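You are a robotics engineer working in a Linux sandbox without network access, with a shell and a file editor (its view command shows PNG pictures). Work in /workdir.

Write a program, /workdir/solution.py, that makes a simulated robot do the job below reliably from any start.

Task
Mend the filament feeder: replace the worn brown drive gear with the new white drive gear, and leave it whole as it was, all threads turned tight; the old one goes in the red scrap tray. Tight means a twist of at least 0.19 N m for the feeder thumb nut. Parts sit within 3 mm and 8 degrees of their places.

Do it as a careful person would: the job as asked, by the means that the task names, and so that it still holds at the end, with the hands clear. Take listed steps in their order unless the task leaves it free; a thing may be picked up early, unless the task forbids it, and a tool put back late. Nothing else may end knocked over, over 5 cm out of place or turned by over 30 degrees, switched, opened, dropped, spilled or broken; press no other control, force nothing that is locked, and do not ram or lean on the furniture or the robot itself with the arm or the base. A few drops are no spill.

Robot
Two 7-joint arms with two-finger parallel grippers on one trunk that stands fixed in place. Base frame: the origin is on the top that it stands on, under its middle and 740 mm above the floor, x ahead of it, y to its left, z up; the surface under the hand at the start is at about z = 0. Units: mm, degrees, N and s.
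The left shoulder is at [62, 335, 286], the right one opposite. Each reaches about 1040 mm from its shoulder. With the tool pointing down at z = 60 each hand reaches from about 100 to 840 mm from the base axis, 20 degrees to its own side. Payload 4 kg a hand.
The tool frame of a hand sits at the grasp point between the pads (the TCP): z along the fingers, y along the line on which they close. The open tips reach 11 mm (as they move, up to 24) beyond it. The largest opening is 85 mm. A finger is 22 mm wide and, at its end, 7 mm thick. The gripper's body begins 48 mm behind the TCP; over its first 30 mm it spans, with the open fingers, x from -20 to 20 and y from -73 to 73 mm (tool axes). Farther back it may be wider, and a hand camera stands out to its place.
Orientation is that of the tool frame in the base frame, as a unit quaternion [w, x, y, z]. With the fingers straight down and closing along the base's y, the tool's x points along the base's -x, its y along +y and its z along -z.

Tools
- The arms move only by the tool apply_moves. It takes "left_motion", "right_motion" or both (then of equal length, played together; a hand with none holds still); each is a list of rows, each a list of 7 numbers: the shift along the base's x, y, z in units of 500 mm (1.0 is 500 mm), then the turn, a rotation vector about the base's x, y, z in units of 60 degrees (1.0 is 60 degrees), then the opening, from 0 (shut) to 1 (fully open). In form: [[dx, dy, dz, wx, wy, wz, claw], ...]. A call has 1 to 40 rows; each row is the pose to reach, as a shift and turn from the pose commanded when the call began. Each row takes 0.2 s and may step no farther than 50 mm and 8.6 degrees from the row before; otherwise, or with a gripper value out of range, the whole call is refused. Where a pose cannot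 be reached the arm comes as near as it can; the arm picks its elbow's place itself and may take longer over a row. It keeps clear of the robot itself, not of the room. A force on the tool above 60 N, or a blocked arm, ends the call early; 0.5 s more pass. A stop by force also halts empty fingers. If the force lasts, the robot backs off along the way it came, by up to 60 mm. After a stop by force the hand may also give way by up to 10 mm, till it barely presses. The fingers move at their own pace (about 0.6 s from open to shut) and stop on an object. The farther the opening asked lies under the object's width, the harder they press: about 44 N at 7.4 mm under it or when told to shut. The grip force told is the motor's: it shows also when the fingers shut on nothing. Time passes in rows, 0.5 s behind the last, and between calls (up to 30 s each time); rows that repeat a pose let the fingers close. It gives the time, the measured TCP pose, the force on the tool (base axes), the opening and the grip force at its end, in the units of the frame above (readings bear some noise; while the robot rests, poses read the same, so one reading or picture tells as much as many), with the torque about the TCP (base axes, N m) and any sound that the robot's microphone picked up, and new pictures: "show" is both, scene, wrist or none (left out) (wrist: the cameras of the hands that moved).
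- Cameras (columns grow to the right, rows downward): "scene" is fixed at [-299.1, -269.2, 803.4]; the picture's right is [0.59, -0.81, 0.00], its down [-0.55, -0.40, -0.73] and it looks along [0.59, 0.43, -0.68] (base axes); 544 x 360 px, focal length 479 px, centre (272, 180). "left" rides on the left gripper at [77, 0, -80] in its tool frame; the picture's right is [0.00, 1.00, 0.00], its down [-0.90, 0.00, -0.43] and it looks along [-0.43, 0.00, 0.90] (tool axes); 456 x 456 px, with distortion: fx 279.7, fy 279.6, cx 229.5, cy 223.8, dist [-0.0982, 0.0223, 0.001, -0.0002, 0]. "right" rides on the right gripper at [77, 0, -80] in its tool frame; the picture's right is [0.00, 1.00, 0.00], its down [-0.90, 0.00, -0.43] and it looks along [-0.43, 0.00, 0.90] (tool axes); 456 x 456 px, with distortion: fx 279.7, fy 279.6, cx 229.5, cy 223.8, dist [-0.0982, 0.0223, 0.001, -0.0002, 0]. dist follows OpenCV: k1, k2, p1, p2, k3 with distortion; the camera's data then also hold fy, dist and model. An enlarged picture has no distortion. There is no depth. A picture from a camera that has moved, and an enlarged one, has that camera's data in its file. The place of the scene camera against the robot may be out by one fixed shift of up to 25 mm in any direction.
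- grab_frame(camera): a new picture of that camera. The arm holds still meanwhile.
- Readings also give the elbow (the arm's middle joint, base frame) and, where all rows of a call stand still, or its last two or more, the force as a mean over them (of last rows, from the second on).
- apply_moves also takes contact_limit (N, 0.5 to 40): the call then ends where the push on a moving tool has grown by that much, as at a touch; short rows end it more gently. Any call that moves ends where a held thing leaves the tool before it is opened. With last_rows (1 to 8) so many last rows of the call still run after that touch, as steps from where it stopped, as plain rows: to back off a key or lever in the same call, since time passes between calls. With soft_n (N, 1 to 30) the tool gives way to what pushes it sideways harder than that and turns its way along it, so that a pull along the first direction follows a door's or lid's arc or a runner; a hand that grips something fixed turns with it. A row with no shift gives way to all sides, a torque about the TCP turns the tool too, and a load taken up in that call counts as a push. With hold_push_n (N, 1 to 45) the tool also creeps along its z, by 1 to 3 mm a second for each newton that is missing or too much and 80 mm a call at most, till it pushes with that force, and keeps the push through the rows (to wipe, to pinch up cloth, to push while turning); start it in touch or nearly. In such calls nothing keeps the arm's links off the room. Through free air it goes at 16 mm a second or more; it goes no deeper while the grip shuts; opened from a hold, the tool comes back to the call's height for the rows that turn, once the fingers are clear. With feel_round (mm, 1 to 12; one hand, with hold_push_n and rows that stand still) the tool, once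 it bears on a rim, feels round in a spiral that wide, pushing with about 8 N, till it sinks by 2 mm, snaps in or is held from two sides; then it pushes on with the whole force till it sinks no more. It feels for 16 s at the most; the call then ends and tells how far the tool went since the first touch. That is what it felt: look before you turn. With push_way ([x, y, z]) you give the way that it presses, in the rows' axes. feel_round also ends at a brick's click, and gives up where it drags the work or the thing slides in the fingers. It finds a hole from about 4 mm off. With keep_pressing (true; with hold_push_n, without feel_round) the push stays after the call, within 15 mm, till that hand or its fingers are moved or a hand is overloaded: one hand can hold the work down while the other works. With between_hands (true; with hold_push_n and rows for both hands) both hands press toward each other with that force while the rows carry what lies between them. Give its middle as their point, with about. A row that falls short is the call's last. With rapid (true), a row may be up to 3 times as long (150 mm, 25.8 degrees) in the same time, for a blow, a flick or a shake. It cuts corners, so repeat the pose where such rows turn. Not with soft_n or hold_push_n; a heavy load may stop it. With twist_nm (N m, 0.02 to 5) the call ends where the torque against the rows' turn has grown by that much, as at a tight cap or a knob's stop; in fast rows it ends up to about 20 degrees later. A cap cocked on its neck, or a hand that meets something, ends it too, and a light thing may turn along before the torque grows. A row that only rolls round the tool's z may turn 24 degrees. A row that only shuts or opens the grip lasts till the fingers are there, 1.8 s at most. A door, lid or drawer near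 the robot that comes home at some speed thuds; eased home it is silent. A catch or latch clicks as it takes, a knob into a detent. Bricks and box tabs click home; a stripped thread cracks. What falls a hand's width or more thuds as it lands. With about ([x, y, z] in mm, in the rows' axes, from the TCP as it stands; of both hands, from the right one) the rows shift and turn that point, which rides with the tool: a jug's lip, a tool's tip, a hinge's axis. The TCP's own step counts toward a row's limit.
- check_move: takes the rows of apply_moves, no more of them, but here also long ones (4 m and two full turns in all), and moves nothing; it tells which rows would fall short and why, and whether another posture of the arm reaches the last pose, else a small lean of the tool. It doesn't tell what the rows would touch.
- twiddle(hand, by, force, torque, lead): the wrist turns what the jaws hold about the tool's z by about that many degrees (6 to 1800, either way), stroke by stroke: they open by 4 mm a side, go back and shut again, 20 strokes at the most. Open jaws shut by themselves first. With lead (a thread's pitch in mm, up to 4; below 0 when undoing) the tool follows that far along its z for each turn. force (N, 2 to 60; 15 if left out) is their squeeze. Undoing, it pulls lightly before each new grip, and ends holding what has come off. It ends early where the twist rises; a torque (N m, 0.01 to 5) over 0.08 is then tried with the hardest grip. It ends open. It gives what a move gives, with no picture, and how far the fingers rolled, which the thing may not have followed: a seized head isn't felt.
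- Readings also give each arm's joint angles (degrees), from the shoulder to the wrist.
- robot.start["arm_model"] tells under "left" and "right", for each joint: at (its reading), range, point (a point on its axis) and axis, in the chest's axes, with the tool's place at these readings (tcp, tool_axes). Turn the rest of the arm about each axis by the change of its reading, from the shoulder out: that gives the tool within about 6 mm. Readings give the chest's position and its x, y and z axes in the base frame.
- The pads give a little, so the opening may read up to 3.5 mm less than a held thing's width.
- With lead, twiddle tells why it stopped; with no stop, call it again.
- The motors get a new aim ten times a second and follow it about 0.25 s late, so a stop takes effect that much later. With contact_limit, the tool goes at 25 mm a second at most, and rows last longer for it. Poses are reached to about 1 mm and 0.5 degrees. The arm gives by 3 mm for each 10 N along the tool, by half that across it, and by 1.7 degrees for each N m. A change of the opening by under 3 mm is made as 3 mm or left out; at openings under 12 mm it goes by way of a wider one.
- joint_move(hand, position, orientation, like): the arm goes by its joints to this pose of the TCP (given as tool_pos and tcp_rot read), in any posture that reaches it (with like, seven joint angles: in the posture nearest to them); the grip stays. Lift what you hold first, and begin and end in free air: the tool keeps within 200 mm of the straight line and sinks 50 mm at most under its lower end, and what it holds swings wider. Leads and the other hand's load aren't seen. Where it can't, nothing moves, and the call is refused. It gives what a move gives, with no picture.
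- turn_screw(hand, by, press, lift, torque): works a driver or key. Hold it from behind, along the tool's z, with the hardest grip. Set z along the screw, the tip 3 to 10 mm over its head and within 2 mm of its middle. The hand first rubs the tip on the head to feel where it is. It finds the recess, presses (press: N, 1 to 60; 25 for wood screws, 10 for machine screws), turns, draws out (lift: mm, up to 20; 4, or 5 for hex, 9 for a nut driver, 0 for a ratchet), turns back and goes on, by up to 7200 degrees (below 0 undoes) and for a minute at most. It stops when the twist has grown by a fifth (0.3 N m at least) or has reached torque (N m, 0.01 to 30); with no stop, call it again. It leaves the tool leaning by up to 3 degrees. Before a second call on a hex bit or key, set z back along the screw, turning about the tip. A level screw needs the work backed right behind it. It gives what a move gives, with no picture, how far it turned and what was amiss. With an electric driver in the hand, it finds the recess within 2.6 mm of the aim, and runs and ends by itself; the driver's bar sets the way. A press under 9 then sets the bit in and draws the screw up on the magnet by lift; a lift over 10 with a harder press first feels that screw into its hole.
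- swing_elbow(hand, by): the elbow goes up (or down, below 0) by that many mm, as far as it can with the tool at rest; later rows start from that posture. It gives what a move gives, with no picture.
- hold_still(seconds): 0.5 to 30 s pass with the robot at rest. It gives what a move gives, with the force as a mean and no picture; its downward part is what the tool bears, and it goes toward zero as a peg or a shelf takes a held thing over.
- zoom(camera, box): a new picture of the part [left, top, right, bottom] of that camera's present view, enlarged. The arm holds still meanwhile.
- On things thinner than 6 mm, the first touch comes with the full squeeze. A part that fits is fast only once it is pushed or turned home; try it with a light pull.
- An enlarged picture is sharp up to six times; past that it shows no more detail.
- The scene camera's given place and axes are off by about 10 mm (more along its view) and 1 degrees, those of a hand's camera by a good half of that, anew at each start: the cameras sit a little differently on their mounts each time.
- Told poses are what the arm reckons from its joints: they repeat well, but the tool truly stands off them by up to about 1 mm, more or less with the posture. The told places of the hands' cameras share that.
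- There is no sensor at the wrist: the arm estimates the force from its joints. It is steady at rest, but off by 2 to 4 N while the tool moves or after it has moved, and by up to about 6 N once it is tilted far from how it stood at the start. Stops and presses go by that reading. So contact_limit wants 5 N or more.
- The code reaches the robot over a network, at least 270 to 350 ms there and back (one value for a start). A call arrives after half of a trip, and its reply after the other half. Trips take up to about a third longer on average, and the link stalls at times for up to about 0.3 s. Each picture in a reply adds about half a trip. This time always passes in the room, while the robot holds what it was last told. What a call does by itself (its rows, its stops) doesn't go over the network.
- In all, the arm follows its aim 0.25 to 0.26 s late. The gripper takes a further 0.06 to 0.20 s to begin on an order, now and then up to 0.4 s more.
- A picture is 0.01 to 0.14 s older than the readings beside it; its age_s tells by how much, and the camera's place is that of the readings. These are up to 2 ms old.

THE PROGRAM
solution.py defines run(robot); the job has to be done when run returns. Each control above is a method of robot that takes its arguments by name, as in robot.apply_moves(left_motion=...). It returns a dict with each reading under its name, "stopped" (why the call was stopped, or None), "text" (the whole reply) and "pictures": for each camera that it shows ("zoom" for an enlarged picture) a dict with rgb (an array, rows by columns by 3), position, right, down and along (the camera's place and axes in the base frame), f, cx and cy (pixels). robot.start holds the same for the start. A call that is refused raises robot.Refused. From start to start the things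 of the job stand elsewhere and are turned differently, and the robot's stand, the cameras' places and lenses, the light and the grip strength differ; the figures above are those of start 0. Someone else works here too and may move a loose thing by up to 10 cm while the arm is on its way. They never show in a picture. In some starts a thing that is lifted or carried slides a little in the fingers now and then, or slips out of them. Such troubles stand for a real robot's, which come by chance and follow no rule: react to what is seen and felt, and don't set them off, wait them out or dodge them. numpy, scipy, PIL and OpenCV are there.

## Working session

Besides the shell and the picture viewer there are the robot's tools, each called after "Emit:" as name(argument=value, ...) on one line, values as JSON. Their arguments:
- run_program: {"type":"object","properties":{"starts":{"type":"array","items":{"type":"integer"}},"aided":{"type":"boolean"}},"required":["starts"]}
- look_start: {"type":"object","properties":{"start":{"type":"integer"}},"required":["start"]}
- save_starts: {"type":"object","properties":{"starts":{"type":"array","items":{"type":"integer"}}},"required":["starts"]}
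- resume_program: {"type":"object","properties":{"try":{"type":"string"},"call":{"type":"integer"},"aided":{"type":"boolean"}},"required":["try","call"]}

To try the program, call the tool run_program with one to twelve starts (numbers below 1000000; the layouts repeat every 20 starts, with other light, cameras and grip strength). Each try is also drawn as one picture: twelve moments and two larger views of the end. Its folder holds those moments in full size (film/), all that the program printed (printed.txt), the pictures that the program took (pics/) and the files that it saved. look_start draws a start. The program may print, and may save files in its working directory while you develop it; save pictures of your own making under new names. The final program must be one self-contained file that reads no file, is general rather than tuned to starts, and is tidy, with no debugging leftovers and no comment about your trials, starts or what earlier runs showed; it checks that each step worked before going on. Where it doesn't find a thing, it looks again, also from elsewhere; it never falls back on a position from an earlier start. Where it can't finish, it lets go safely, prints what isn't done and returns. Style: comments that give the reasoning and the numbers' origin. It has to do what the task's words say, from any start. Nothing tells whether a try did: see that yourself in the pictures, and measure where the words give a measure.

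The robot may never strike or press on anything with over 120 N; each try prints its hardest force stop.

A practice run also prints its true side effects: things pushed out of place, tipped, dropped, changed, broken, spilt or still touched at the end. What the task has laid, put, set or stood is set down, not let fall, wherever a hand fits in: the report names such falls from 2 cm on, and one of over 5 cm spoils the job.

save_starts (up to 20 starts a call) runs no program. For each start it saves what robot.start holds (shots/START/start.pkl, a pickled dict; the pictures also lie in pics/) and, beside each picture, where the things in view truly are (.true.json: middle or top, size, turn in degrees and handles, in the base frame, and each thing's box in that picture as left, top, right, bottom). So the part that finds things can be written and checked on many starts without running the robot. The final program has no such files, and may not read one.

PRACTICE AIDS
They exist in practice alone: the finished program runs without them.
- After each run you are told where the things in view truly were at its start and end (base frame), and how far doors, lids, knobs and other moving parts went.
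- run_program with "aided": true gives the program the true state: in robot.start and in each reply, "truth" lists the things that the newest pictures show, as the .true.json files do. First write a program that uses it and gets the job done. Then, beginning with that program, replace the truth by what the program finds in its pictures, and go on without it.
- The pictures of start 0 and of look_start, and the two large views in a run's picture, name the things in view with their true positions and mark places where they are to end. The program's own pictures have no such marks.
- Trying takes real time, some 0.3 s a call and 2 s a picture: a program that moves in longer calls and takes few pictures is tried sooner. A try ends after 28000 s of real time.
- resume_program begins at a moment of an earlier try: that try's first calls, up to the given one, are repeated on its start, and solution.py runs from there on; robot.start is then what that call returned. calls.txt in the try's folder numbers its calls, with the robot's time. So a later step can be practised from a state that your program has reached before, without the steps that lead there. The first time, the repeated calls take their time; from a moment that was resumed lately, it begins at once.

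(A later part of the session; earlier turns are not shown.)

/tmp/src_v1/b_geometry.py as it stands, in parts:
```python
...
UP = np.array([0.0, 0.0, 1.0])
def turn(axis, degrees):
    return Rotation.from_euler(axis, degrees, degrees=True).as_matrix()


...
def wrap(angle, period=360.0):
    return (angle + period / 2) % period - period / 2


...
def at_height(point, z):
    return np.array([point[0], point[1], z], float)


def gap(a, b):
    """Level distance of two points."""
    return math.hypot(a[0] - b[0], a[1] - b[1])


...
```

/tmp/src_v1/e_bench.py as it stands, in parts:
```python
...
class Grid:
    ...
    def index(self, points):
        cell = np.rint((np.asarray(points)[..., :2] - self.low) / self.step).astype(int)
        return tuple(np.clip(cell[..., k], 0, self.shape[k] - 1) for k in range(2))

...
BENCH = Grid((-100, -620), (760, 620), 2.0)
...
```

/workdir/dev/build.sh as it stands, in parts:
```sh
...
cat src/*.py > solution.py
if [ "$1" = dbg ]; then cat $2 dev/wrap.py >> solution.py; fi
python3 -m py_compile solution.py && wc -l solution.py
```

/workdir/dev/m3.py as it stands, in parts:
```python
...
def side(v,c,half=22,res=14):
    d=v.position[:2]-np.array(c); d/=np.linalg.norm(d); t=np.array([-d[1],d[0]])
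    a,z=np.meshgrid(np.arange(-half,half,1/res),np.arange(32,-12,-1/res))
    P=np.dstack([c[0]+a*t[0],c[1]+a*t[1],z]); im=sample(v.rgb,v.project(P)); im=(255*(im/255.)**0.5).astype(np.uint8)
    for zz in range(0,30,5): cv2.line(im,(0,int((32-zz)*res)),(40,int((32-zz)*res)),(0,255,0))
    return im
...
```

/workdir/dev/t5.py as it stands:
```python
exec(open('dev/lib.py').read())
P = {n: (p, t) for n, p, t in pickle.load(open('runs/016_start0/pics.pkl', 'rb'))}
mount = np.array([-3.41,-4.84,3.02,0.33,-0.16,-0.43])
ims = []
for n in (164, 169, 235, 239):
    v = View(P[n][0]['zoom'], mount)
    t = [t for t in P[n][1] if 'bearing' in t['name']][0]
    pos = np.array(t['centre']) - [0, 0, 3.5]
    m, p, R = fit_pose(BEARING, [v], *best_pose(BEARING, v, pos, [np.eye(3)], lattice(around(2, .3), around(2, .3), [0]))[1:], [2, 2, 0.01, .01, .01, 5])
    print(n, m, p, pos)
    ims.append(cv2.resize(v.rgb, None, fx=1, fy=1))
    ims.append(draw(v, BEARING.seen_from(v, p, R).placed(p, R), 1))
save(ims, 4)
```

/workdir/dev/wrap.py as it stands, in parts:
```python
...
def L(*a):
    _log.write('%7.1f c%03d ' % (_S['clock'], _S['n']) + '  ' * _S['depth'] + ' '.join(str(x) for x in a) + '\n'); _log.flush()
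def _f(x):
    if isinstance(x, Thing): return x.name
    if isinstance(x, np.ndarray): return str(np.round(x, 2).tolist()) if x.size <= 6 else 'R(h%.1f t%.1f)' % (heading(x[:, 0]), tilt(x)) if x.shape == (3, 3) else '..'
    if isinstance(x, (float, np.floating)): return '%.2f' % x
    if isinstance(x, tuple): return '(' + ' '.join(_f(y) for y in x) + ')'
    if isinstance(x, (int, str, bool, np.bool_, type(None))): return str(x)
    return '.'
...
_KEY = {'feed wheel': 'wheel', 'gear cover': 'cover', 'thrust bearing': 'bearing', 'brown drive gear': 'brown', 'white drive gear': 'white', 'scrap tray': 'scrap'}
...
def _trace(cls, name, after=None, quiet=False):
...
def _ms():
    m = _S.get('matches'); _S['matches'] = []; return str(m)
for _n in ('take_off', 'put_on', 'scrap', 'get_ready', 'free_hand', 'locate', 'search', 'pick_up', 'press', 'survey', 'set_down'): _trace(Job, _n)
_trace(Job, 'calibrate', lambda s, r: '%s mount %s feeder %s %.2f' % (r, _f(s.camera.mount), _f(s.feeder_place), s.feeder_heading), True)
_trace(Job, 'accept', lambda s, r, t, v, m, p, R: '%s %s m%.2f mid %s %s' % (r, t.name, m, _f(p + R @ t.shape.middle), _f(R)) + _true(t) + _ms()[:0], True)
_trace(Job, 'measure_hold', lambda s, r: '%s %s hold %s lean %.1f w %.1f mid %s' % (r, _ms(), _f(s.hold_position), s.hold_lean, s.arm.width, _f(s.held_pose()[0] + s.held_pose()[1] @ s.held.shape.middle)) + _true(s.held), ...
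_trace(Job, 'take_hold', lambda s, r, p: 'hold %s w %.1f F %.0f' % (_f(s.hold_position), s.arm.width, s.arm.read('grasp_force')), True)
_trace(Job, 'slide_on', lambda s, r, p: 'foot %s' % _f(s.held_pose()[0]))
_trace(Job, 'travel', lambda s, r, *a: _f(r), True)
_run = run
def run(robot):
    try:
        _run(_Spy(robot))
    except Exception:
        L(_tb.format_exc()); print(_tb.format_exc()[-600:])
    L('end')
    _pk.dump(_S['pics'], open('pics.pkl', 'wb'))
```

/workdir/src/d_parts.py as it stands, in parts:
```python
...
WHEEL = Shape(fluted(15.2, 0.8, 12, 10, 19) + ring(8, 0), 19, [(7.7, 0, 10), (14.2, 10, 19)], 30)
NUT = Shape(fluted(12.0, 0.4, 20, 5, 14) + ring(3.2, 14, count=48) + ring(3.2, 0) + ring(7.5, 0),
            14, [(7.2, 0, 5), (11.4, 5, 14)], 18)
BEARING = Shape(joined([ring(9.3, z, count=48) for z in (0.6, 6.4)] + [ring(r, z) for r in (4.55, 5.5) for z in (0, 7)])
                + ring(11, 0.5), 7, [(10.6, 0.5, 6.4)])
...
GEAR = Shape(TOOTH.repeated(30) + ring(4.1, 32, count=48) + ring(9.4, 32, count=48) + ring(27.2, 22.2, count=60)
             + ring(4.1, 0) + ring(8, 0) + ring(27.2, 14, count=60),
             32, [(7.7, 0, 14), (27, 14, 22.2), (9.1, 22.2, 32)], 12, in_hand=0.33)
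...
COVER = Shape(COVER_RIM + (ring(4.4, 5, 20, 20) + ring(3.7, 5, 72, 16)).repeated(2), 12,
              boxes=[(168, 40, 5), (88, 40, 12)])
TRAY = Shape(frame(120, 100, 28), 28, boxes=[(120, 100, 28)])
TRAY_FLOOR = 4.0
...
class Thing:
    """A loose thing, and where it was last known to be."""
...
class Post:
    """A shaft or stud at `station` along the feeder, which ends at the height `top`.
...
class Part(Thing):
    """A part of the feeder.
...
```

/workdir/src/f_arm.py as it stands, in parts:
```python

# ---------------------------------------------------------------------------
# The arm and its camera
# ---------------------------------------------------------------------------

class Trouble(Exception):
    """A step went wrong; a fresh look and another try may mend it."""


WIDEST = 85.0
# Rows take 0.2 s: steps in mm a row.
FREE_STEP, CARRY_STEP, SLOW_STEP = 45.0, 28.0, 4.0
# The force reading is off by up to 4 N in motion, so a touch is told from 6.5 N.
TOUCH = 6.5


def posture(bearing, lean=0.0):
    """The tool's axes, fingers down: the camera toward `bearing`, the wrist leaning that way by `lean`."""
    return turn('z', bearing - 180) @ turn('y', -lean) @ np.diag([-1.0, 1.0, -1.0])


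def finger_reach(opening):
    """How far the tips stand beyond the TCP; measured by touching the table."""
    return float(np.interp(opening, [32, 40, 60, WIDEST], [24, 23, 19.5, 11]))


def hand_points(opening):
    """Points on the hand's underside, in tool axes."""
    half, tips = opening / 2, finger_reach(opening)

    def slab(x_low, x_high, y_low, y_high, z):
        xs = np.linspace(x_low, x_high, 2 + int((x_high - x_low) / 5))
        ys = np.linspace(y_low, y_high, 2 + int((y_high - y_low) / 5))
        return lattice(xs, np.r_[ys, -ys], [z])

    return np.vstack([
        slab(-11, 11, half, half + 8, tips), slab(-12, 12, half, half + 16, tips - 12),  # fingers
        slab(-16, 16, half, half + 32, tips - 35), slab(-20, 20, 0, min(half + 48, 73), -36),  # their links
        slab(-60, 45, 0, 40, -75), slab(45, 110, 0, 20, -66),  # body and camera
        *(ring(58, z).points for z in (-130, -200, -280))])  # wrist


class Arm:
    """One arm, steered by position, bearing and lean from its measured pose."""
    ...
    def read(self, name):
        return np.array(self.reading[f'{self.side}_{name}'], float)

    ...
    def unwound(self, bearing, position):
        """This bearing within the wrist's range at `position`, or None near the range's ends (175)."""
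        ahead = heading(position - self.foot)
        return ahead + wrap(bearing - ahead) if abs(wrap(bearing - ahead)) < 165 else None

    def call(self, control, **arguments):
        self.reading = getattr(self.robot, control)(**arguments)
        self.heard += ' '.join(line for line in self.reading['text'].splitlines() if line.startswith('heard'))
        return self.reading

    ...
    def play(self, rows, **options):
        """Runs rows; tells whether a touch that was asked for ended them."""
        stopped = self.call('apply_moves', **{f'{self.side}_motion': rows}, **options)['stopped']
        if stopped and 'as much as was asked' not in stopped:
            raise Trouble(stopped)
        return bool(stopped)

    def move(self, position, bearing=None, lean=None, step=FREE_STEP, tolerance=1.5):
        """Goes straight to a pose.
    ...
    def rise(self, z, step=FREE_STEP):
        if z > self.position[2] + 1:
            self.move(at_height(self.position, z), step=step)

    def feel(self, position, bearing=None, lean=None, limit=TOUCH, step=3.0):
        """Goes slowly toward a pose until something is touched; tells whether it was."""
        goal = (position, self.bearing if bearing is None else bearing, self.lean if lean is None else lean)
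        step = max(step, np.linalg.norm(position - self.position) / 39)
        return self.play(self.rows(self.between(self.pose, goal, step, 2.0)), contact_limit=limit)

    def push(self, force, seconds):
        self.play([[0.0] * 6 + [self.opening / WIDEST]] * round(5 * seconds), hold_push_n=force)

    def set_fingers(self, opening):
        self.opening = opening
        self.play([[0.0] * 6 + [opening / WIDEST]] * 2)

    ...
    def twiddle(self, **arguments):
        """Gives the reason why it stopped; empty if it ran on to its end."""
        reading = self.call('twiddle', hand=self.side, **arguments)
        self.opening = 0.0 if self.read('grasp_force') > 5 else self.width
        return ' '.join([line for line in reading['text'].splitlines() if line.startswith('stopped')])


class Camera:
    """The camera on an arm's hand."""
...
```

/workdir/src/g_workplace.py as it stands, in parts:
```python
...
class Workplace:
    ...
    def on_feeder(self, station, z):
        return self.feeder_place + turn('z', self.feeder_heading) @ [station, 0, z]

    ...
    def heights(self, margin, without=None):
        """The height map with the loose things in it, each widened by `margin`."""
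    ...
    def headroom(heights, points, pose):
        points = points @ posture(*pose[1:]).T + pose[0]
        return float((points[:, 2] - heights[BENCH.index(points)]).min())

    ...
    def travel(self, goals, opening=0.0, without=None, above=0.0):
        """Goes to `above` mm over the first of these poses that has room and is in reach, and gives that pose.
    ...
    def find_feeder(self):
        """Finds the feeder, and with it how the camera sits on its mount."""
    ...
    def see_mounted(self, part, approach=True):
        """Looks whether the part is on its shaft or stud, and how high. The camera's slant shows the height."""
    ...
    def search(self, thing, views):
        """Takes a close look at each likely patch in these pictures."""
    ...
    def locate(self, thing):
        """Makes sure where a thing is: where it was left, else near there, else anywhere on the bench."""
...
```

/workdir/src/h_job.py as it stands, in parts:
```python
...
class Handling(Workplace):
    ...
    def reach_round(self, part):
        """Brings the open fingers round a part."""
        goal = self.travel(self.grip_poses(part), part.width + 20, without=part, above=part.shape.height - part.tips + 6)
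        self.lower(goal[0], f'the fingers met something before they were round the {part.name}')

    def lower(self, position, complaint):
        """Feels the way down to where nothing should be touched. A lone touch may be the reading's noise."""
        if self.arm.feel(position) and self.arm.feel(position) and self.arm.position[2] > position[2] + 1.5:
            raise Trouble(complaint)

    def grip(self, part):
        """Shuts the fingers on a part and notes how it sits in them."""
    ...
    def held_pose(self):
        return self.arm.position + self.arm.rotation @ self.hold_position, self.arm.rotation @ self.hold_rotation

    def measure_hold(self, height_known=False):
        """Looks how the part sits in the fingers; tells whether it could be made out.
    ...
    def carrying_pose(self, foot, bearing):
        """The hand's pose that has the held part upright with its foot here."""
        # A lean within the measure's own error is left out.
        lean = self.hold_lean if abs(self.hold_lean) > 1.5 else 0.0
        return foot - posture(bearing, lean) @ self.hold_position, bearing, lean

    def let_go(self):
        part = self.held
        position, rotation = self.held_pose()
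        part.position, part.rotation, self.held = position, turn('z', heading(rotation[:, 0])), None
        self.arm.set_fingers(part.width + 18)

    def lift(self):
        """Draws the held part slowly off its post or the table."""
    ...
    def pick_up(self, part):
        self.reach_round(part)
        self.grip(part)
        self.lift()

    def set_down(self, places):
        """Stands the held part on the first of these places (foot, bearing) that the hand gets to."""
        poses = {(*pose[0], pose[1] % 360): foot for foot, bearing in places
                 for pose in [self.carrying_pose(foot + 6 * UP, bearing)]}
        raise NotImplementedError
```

```bash
cd /workdir; python3 - <<'EOF'
s = open('src/h_job.py').read()
s = s[:s.index('    def set_down(self, places):')]
s += '''    def set_down(self, places):
        """Stands the held part on the first of these places (foot, bearing) that the hand gets to."""
        part = self.held
        position, bearing, lean = self.travel(
            (self.carrying_pose(foot + 6 * UP, bearing) for foot, bearing in places), above=14)
        foot = position + posture(bearing, lean) @ self.hold_position - 6 * UP
        self.measure_hold()
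        self.arm.move(*self.carrying_pose(foot + 10 * UP, bearing), step=10)
        self.lower(self.carrying_pose(foot + 4 * UP, bearing)[0], f'the place for the {part.name} is taken')
        if not self.arm.feel(self.carrying_pose(foot - 7 * UP, bearing)[0], step=2):
            raise Trouble(f'the {part.name} found nothing to stand on')
        self.let_go()
        part.position[2] = foot[2]

    def free_places(self, part):
        """Places on the table with room for the part and the open fingers, the nearest first, each with a bearing."""
        room = ndimage.distance_transform_edt(self.heights(0, part) == 0) * BENCH.step
        loose, cells = self.heights(14, part), BENCH.cells[::5, ::5].reshape(-1, 3)
        reach = np.linalg.norm(cells[:, :2] - self.arm.foot[:2], axis=1)
        # The upright hand gets down to the table from 240 mm off the arm's foot outward; the
        # camera's look needs 77 mm more. The table's back edge lies just behind the robot.
        cells = cells[(room[BENCH.index(cells)] > 46) & (reach > 300) & (reach < 660) & (cells[:, 0] > 90)]
        cells = cells[np.argsort(np.linalg.norm(cells[:, :2] - self.arm.position[:2], axis=1))]
        points, bulk, given = hand_points(part.width + 20), part.shape.bulk(), []
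        for turns in ((0,), (-30, 30, -60, 60, -90, -120)):
            for foot in cells:
                for bearing in self.feeder_heading + np.array(turns):
                    # An oblong part lies along the hand's bearing.
                    if (all(gap(foot, other) > 40 for other in given)
                            and room[BENCH.index(bulk @ turn('z', bearing).T + foot)].min() > 20
                            and self.arm.unwound(bearing, foot) is not None
                            and self.headroom(loose, points, (foot + (part.tips + 24) * UP, bearing, 0)) > 0):
                        given.append(foot)
                        yield foot, bearing

    def put_aside(self):
        self.set_down(self.free_places(self.held))

    def free_hand(self):
        """Gets the hand empty and clear, setting down what it still holds."""
        part = self.held
        if part and self.arm.width < part.width - 5:
            part.position = at_height(self.held_pose()[0], 0)
            part.dropped, self.held = True, None
            part.mounted = gap(part.position, part.post.place) < 10
        elif part and part.mounted:
            self.let_go()
        elif part:
            self.arm.rise(self.arm.position[2] + 20, SLOW_STEP)
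            self.put_aside()
        elif self.arm.opening < self.arm.width - 3:
            self.arm.set_fingers(min(self.arm.width + 15, WIDEST))
        self.arm.rise(self.arm.position[2] + 30, 10)
'''
open('src/h_handling.py', 'w').write(s)
import os; os.remove('src/h_job.py')
open('src/i_job.py', 'w').write('''

# ---------------------------------------------------------------------------
# The job
# ---------------------------------------------------------------------------

PITCH = 1.0  # of the M6 studs
# The twist reading scatters by 0.1 N m and a nut keeps some 0.03 N m less than the
# wrist felt, so 0.45 N m is safely over the 0.19 asked for; the thread bears 0.65.
SNUG, TIGHT = 0.3, 0.45


class Job(Handling):

    def __init__(self, robot):
        super().__init__(robot)
        gear_shaft = Post(-20, 78)
        self.wheel = Part('feed wheel', WHEEL, 'yellow', Post(20, 98), rest=85, seat=84, width=32, tips=6)
        self.nuts = [Part(f'thumb nut by the {end}', NUT, 'black', Post(station, 86), rest=85.5, seat=79, width=24.5, tips=4)
                     for end, station in (('wheel', 72), ('gear', -72))]
        self.cover = Part('gear cover', COVER, 'orange', Post(0, 98), rest=74, seat=74, width=40, tips=1.5)
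        self.bearing = Part('thrust bearing', BEARING, 'dark red', gear_shaft, rest=75.5, seat=66, width=22, tips=1.5)
        self.old_gear, self.new_gear = (
            Part(f'{colour} drive gear', GEAR, colour, gear_shaft, rest=34, seat=34, width=19, tips=24)
            for colour in ('brown', 'white'))
        self.tray = Thing('scrap tray', TRAY, 'red')
        self.things = [self.wheel, *self.nuts, self.cover, self.bearing, self.old_gear, self.new_gear, self.tray]

    def steps(self):
        """The leaflet's order: strip the feeder from the top down, and build it up again."""
        kept = [self.wheel, *self.nuts, self.cover, self.bearing]
        return ([('find the feeder, the new gear and the tray', self.get_ready, ())]
                + [(f'take off the {part.name}', self.take_off, (part,)) for part in kept]
                + [('put the old gear in the tray', self.scrap, ())]
                + [(f'fit the {part.name}', self.put_on, (part,)) for part in [self.new_gear, *reversed(kept)]])

    def get_ready(self):
        # The idle hand waits high up and out to its side.
        self.other_arm.rise(400)
        self.other_arm.move(at_height(self.other_arm.foot + [270, 230, 0], 400))
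        views = self.find_feeder()
        for part in (self.wheel, *self.nuts, self.cover, self.bearing, self.old_gear):
            part.post.place = self.on_feeder(part.post.station, 0)
            part.position, part.rotation = at_height(part.post.place, part.seat), turn('z', self.feeder_heading)
            part.mounted = True
        for thing in (self.new_gear, self.tray):
            if not self.search(thing, views):
                self.locate(thing)

    # ----- Taking apart -----

    def unscrew(self, nut):
        """Turns the gripped nut off its stud, about six turns, and ends holding it."""
        self.held = None
        for _ in range(10):
            if 'still held' in self.arm.twiddle(by=-1800, force=15, lead=-PITCH):
                # The hand has followed the nut up, so it sits as it was gripped.
                self.held = nut
                return
            self.follow_nut(nut)
        raise Trouble(f'the {nut.name} does not come off')

    def follow_nut(self, nut):
        """Sees how far a nut has gone and sets the open fingers round it again, as they may have slipped."""
        self.arm.set_fingers(nut.width + 20)
        if not self.see_mounted(nut, approach=False):
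            raise Trouble(f'the {nut.name} is not on its stud')
        self.arm.move(nut.position + (nut.tips + finger_reach(nut.width)) * UP, lean=0, step=SLOW_STEP, tolerance=0.7)

    def ease_bearing(self):
        """Pushes the bearing up its shaft with the old gear, until it lies loose on the shaft's end.

        Its fit takes up to 25 N, all that the pads hold on steel; on the gear's teeth they hold twice that.
        """
        gear, bearing, across = self.old_gear, self.bearing, 2 * self.old_gear.shape.radius
        # The tips go no lower than the teeth, 14 mm over the gear's foot: filament fittings lie below.
        teeth = gear.position + (14 + finger_reach(across)) * UP
        self.travel([(teeth, self.feeder_heading + turned, 0.0) for turned in (0, 180)], WIDEST, without=gear, above=25)
        self.lower(teeth, 'the fingers met something before they were round the old gear')
        self.arm.set_fingers(0)
        if abs(self.arm.width - across) > 3.5:
            raise Trouble('the fingers did not get the old gear')
        loose = bearing.post.top - 0.5
        # The arm gives by 1 mm for each 2 N or so; 1.5 mm at a time, it pulls 45 N at the most.
        for _ in range(22):
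            if self.arm.position[2] - teeth[2] > loose - bearing.seat:
                break
            self.arm.nudge(1.5 * UP)
        self.arm.move(teeth, step=2)
        self.arm.set_fingers(WIDEST)
        if not self.see_mounted(bearing) or bearing.position[2] < loose - 3:
            raise Trouble('the bearing does not come loose')
        bearing.position[2] = loose

    def take_off(self, part):
        self.locate(part)
        if part.mounted:
            if part is self.bearing and part.position[2] < part.rest - 1:
                self.ease_bearing()
            self.reach_round(part)
            self.grip(part)
            if part.shape is NUT:
                self.unscrew(part)
            self.lift()
            self.put_aside()

    def scrap(self):
        gear = self.old_gear
        self.locate(gear)
        self.pick_up(gear)
        self.locate(self.tray)
        self.set_down((at_height(self.tray.position, TRAY_FLOOR), bearing) for bearing in self.bearings())
        self.locate(gear)
        if gap(gear.position, self.tray.position) > 25:
            raise Trouble('the old gear is not in the tray')

    # ----- Putting together -----

    def slide_on(self, part):
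        """Lowers the held part onto its post until a light push takes it no farther."""
        post, rest = part.post, at_height(part.post.place, part.rest)
        first = self.feeder_heading if post.bearing is None else post.bearing
        bearings = [first, first + 180] if part.shape.boxes else self.bearings(first)
        _, bearing, _ = self.travel([self.carrying_pose(rest, bearing) for bearing in bearings],
                                    above=post.top - part.rest + 12)
        # Up to 20 degrees the hand makes up for a swing; a nut has to turn about the tool's own axis.
        if not self.measure_hold() or abs(self.hold_lean) > 20 or part.shape is NUT and (
                abs(self.hold_lean) > 3 or abs(self.hold_position[0]) > 2):
            raise Trouble(f'the {part.name} has slid too far in the fingers')
        # The shafts' chamfers take up about 1 mm. If it sits on a shaft's end all the same, it is
        # tried a little to each side; if it stops lower down, on teeth or studs, a little turned.
        asides = [radius * turn('z', angle)[:, 0] for radius in (1.0, 2.0) for angle in range(0, 360, 60)]
        turns = [0.6, -0.6, 1.2, -1.2] if part.shape.boxes else [4, -4, 8, -8]
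        aside, turned, foot = np.zeros(3), 0.0, post.top
        while True:
            self.arm.move(*self.carrying_pose(at_height(rest, foot + 2.5) + aside, bearing + turned),
                          step=SLOW_STEP, tolerance=0.4)
            # The second, firmer push lets a chamfer draw the hand over.
            for limit, step in ((TOUCH, 3), (14, 1.5)):
                self.arm.feel(self.carrying_pose(rest + aside - 10 * UP, bearing)[0], limit=limit, step=step)
                foot = self.held_pose()[0][2]
                if foot < part.rest + 1.5 and (part is not self.bearing or limit > TOUCH):
                    part.mounted = True
                    return
            if foot < post.top - 3 and turns:
                turned = turns.pop(0)
            elif asides and foot >= post.top - 3:
                aside = asides.pop(0)
            else:
                raise Trouble(f'the {part.name} does not go on')

    def press(self, part, force):
        """Presses on a part's top with the tips of the nearly shut fingers; they straddle the gear's shaft."""
        top = part.position + (part.shape.height + finger_reach(0)) * UP
        self.travel([(top + UP, bearing, 0.0) for bearing in self.bearings()], 11, without=part, above=10)
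        self.arm.feel(top - 2 * UP)
        self.arm.push(force, 2.4)
        self.arm.rise(top[2] + 12, 10)

    def is_home(self, part):
        """The picture gives a part's height to about 0.7 mm."""
        if not self.see_mounted(part):
            raise Trouble(f'the {part.name} is not on the feeder')
        return part.position[2] < part.seat + 1.5

    def press_home(self, part):
        """Push fits take 5 to 45 N. The wheel tells with a snap that it is home."""
        for force in (25, 45, 45):
            self.press(part, force)
            if self.is_home(part) and (part is not self.wheel or 'snap' in self.arm.heard or force == 45):
                return
        raise Trouble(f'the {part.name} does not go home')

    def screw_on(self, nut):
        """Runs a nut down until the twist rises with the nut on the cover, then tightens it."""
        was_down = False
        for _ in range(7):
            rose = 'rose' in self.arm.twiddle(by=900, force=15, lead=PITCH, torque=SNUG)
            self.follow_nut(nut)
            down = nut.position[2] < nut.seat + 1.5
            # Fingers too weak for the twist asked slip instead; 2.5 more turns leave no doubt then.
            if down and (rose or was_down):
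                # The hardest grip slips at 0.35 N m and more, so with or without a stop it is tight.
                self.arm.twiddle(by=90, force=60, lead=PITCH, torque=TIGHT)
                self.arm.set_fingers(nut.width + 20)
                return
            was_down = down
        raise Trouble(f'the {nut.name} does not tighten')

    def put_on(self, part):
        self.locate(part)
        self.arm.heard = ''
        if not part.mounted:
            self.pick_up(part)
            self.slide_on(part)
            if part.shape is NUT:
                part.position, self.held = self.held_pose()[0], None
            else:
                self.let_go()
        elif part.shape is NUT:
            self.reach_round(part)
        if part.shape is NUT:
            self.screw_on(part)
        elif part in (self.bearing, self.wheel):
            self.is_home(part)
            self.press_home(part)
        if not self.is_home(part):
            raise Trouble(f'the {part.name} is not down on its seat')

    # ----- When a step goes wrong -----

    def carry_out(self, step, arguments):
        """Each step starts with a look, so after trouble it can simply be begun again."""
        reason = None
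        for _ in range(8):
            try:
                if reason:
                    self.free_hand()
                return step(*arguments)
            except Trouble as trouble:
                reason = trouble
        raise reason

    def withdraw(self):
        """Leaves the hand empty and clear of everything."""
        for _ in range(3):
            try:
                self.free_hand()
                return self.arm.rise(300)
            except Trouble as trouble:
                print(f'While withdrawing: {trouble}.')


def run(robot):
    job = Job(robot)
    steps = job.steps()
    for done, (_, step, arguments) in enumerate(steps):
        try:
            job.carry_out(step, arguments)
        except (Trouble, robot.Refused) as trouble:
            print(f'Stopped: {trouble}. Not done: ' + '; '.join(name for name, _, _ in steps[done:]) + '.')
            break
    else:
        print('The feeder is mended and the old gear is in the scrap tray.')
    job.withdraw()
''')
def sub(path, old, new, count=1):
    s = open(path).read(); assert old in s, (path, old); open(path, 'w').write(s.replace(old, new, count))
sub('src/f_arm.py', '''    def push(self, force, seconds):''', '''    def nudge(self, shift):
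        """Shifts the commanded pose, so that the pull on something that holds adds up from call to call."""
        self.play([[*map(float, shift / 500), 0.0, 0.0, 0.0, self.opening / WIDEST]] * 2)

    def push(self, force, seconds):''')
w = 'dev/wrap.py'
sub(w, "'pick_up', 'press', 'survey', 'set_down')", "'lift', 'press', 'survey', 'set_down', 'ease_bearing')")
s = open(w).read()
a = s.index("_trace(Job, 'measure_hold'"); b = s.index("_trace(Job, 'slide_on'")
s = s[:a] + '''def _inhand(s):
    k = _KEY.get(s.held.name, 'nut'); mid = s.held_pose()[0] + s.held_pose()[1] @ s.held.shape.middle
    c = [t for t in _S['truth'] if k in t['name'] and 'centre' in t]
    if not c: return ''
    t = min(c, key=lambda t: np.linalg.norm(np.array(t['centre']) - mid))
    return ' TRUEHOLD %s tilt %s' % (np.round((np.array(t['centre']) - s.arm.position) @ s.arm.rotation, 1).tolist(), t.get('tilt'))
_trace(Job, 'measure_hold', lambda s, r: '%s %s %s mid %s lean %.1f w %.1f F %.0f m0 %.2f' % (r, s.held.name, _ms(), _f(s.hold_position + s.hold_rotation @ s.held.shape.middle), s.hold_lean, s.arm.width, s.arm.read('grasp_force'), s.camera.mount[0]) + _inhand(s), True)
_trace(Job, 'grip', lambda s, r, p: 'post %s' % _f(p.post.place), True)
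''' + s[b:]
s = s.replace("_trace(Job, 'travel', lambda s, r, *a: _f(r), True)\n", '''_trace(Job, 'travel', lambda s, r, *a: _f(r), True)
_acc = Job.accept
def _accept(self, *a):
    r = _acc(self, *a); _S['matches'] = []; return r
Job.accept = _accept
_STATES = {}
_co = Job.carry_out
def _carry(self, step, arguments):
    k = _S['k'] = _S.get('k', -1) + 1
    if _RESUME:
        st = _pk.loads(__import__('zlib').decompress(__import__('base64').b64decode(_RESUME)))
        if k < st['k']: return
        if k == st['k']:
            _S['n'] = st['n']; self.fixed, self.feeder_place, self.feeder_heading, self.camera.mount, self.arm.opening = st['job']
            for t, (d, p) in zip(self.things, st['things']):
                t.__dict__.update(d)
                if p: t.post.__dict__.update(p)
    L('STEP', k)
    _STATES[k] = _pk.dumps({'k': k, 'n': _S['n'], 'cam': ({a: b for a, b in self.camera.data.items()}, self.camera.offset, self.camera.axes),
        'job': (self.fixed, self.feeder_place, self.feeder_heading, self.camera.mount, self.arm.opening),
        'things': [({a: b for a, b in t.__dict__.items() if a in ('position', 'rotation', 'mounted', 'dropped')}, t.post.__dict__ if hasattr(t, 'post') else None) for t in self.things]})
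    return _co(self, step, arguments)
Job.carry_out = _carry
_RESUME = globals().get('_RESUME')
if _RESUME:
    def _cam(self, arm):
        self.arm = arm; self.mount = np.zeros(6)
        self.data, self.offset, self.axes = _pk.loads(__import__('zlib').decompress(__import__('base64').b64decode(_RESUME)))['cam']
    Camera.__init__ = _cam
    def _arm(self, robot, side):
        self.robot, self.side, self.reading, self.opening, self.heard = robot, side, robot.start, WIDEST, ''
        self.foot = np.add(robot.start['chest position'], _FOOT[side])
    Arm.__init__ = _arm
''')
s = s.replace("    _pk.dump(_S['pics']", "    _pk.dump(_STATES, open('states.pkl', 'wb'))\n    _pk.dump(_S['pics']")
open(w, 'w').write(s)
open('dev/resume.py', 'w').write('''import sys, pickle, zlib, base64, subprocess
run, k = sys.argv[1], int(sys.argv[2])
b = pickle.load(open(f'/workdir/runs/{run}/states.pkl', 'rb'))[k]
st = pickle.loads(b); st['cam'][0]['rgb'] = st['cam'][0]['rgb'] * 0
m = pickle.load(open('/workdir/shots/0/start.pkl', 'rb'))['arm_model']
open('/tmp/extra.py', 'w').write('_RESUME = %r\\n_FOOT = %r\\n' % (base64.b64encode(zlib.compress(pickle.dumps(st))), {s: list(m[s]['point'][0]) for s in m if s in ('left', 'right')}) + (open(sys.argv[3]).read() if len(sys.argv) > 3 else ''))
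subprocess.run(['/workdir/dev/build.sh', 'dbg', '/tmp/extra.py']); print('resume at call', st['n'])
''')
EOF
dev/build.sh dbg; python3 dev/t5.py; grep -n "check:" runs/016_start*/log.txt | cut -c1-250 | head
```

```text
1533 solution.py
164 0.6406182513496526 [183.74413837 179.73424565  82.50105602] [184.  180.   82.5]
169 0.7157383568840598 [310.42024932 279.69154106  17.50066071] [311.  280.   17.5]
235 0.7092974648450792 [313.27928325 279.82493553   9.501827  ] [314.  280.    9.5]
239 0.7331815549997956 [184.96766608 178.01051012  89.5017182 ] [186.  178.   89.5]
runs/016_start0/log.txt:3:    3.8 c004     check: right hand would fall short: row 5, 6, 7 (row 5: joint 6, 7 at its end (1 is at the shoulder); short by 8.0 mm and 50.0 degrees; another posture of the arm reac
runs/016_start0/log.txt:4:   13.0 c014     check: right hand would fall short: row 4 (row 4: joint 6 at its end (1 is at the shoulder); short by 5.0 mm and 4.0 degrees; no clear posture reaches the last pose fr
runs/016_start0/log.txt:65:  555.8 c122     check: right hand would fall short: row 6, 7, 8 (row 6: joint 6, 7 at its end (1 is at the shoulder); short by 16.0 mm and 128.0 degrees; another posture of the arm re
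runs/016_start0/log.txt:66:  555.8 c123     check: right hand would fall short: row 6, 7, 8 (row 6: joint 6, 7 at its end (1 is at the shoulder); short by 13.0 mm and 98.0 degrees; another posture of the arm rea
runs/016_start12/log.txt:3:    6.3 c005     check: right hand would fall short: row 5, 6, 7 (row 5: joint 6, 7 at its end (1 is at the shoulder); short by 8.0 mm and 50.0 degrees; another posture of the arm reac
runs/016_start12/log.txt:4:   15.1 c015     check: right hand would fall short: row 4 (row 4: joint 6 at its end (1 is at the shoulder); short by 5.0 mm and 4.0 degrees; no clear posture reaches the last pose fr
runs/016_start12/log.txt:63:  552.9 c122     check: right hand would fall short: row 6, 7, 8 (row 6: joint 6, 7 at its end (1 is at the shoulder); short by 10.0 mm and 151.0 degrees; another posture of the arm re
runs/016_start12/log.txt:64:  552.9 c123     check: right hand would fall short: row 6, 7, 8, 9 (row 6: joint 6, 7 at its end (1 is at the shoulder); short by 9.0 mm and 156.0 degrees; another posture of the arm 
runs/016_start12/log.txt:123:  673.5 c215     check: right hand would fall short: row 3, 4, 5 (row 3: the arm would meet the other arm; short by 5.0 mm and 18.0 degrees; no clear posture reaches the last pose from
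runs/016_start8/log.txt:3:    5.3 c004     check: right hand would fall short: row 5, 6, 7 (row 5: joint 6, 7 at its end (1 is at the shoulder); short by 7.0 mm and 53.0 degrees; another posture of the arm reac
```

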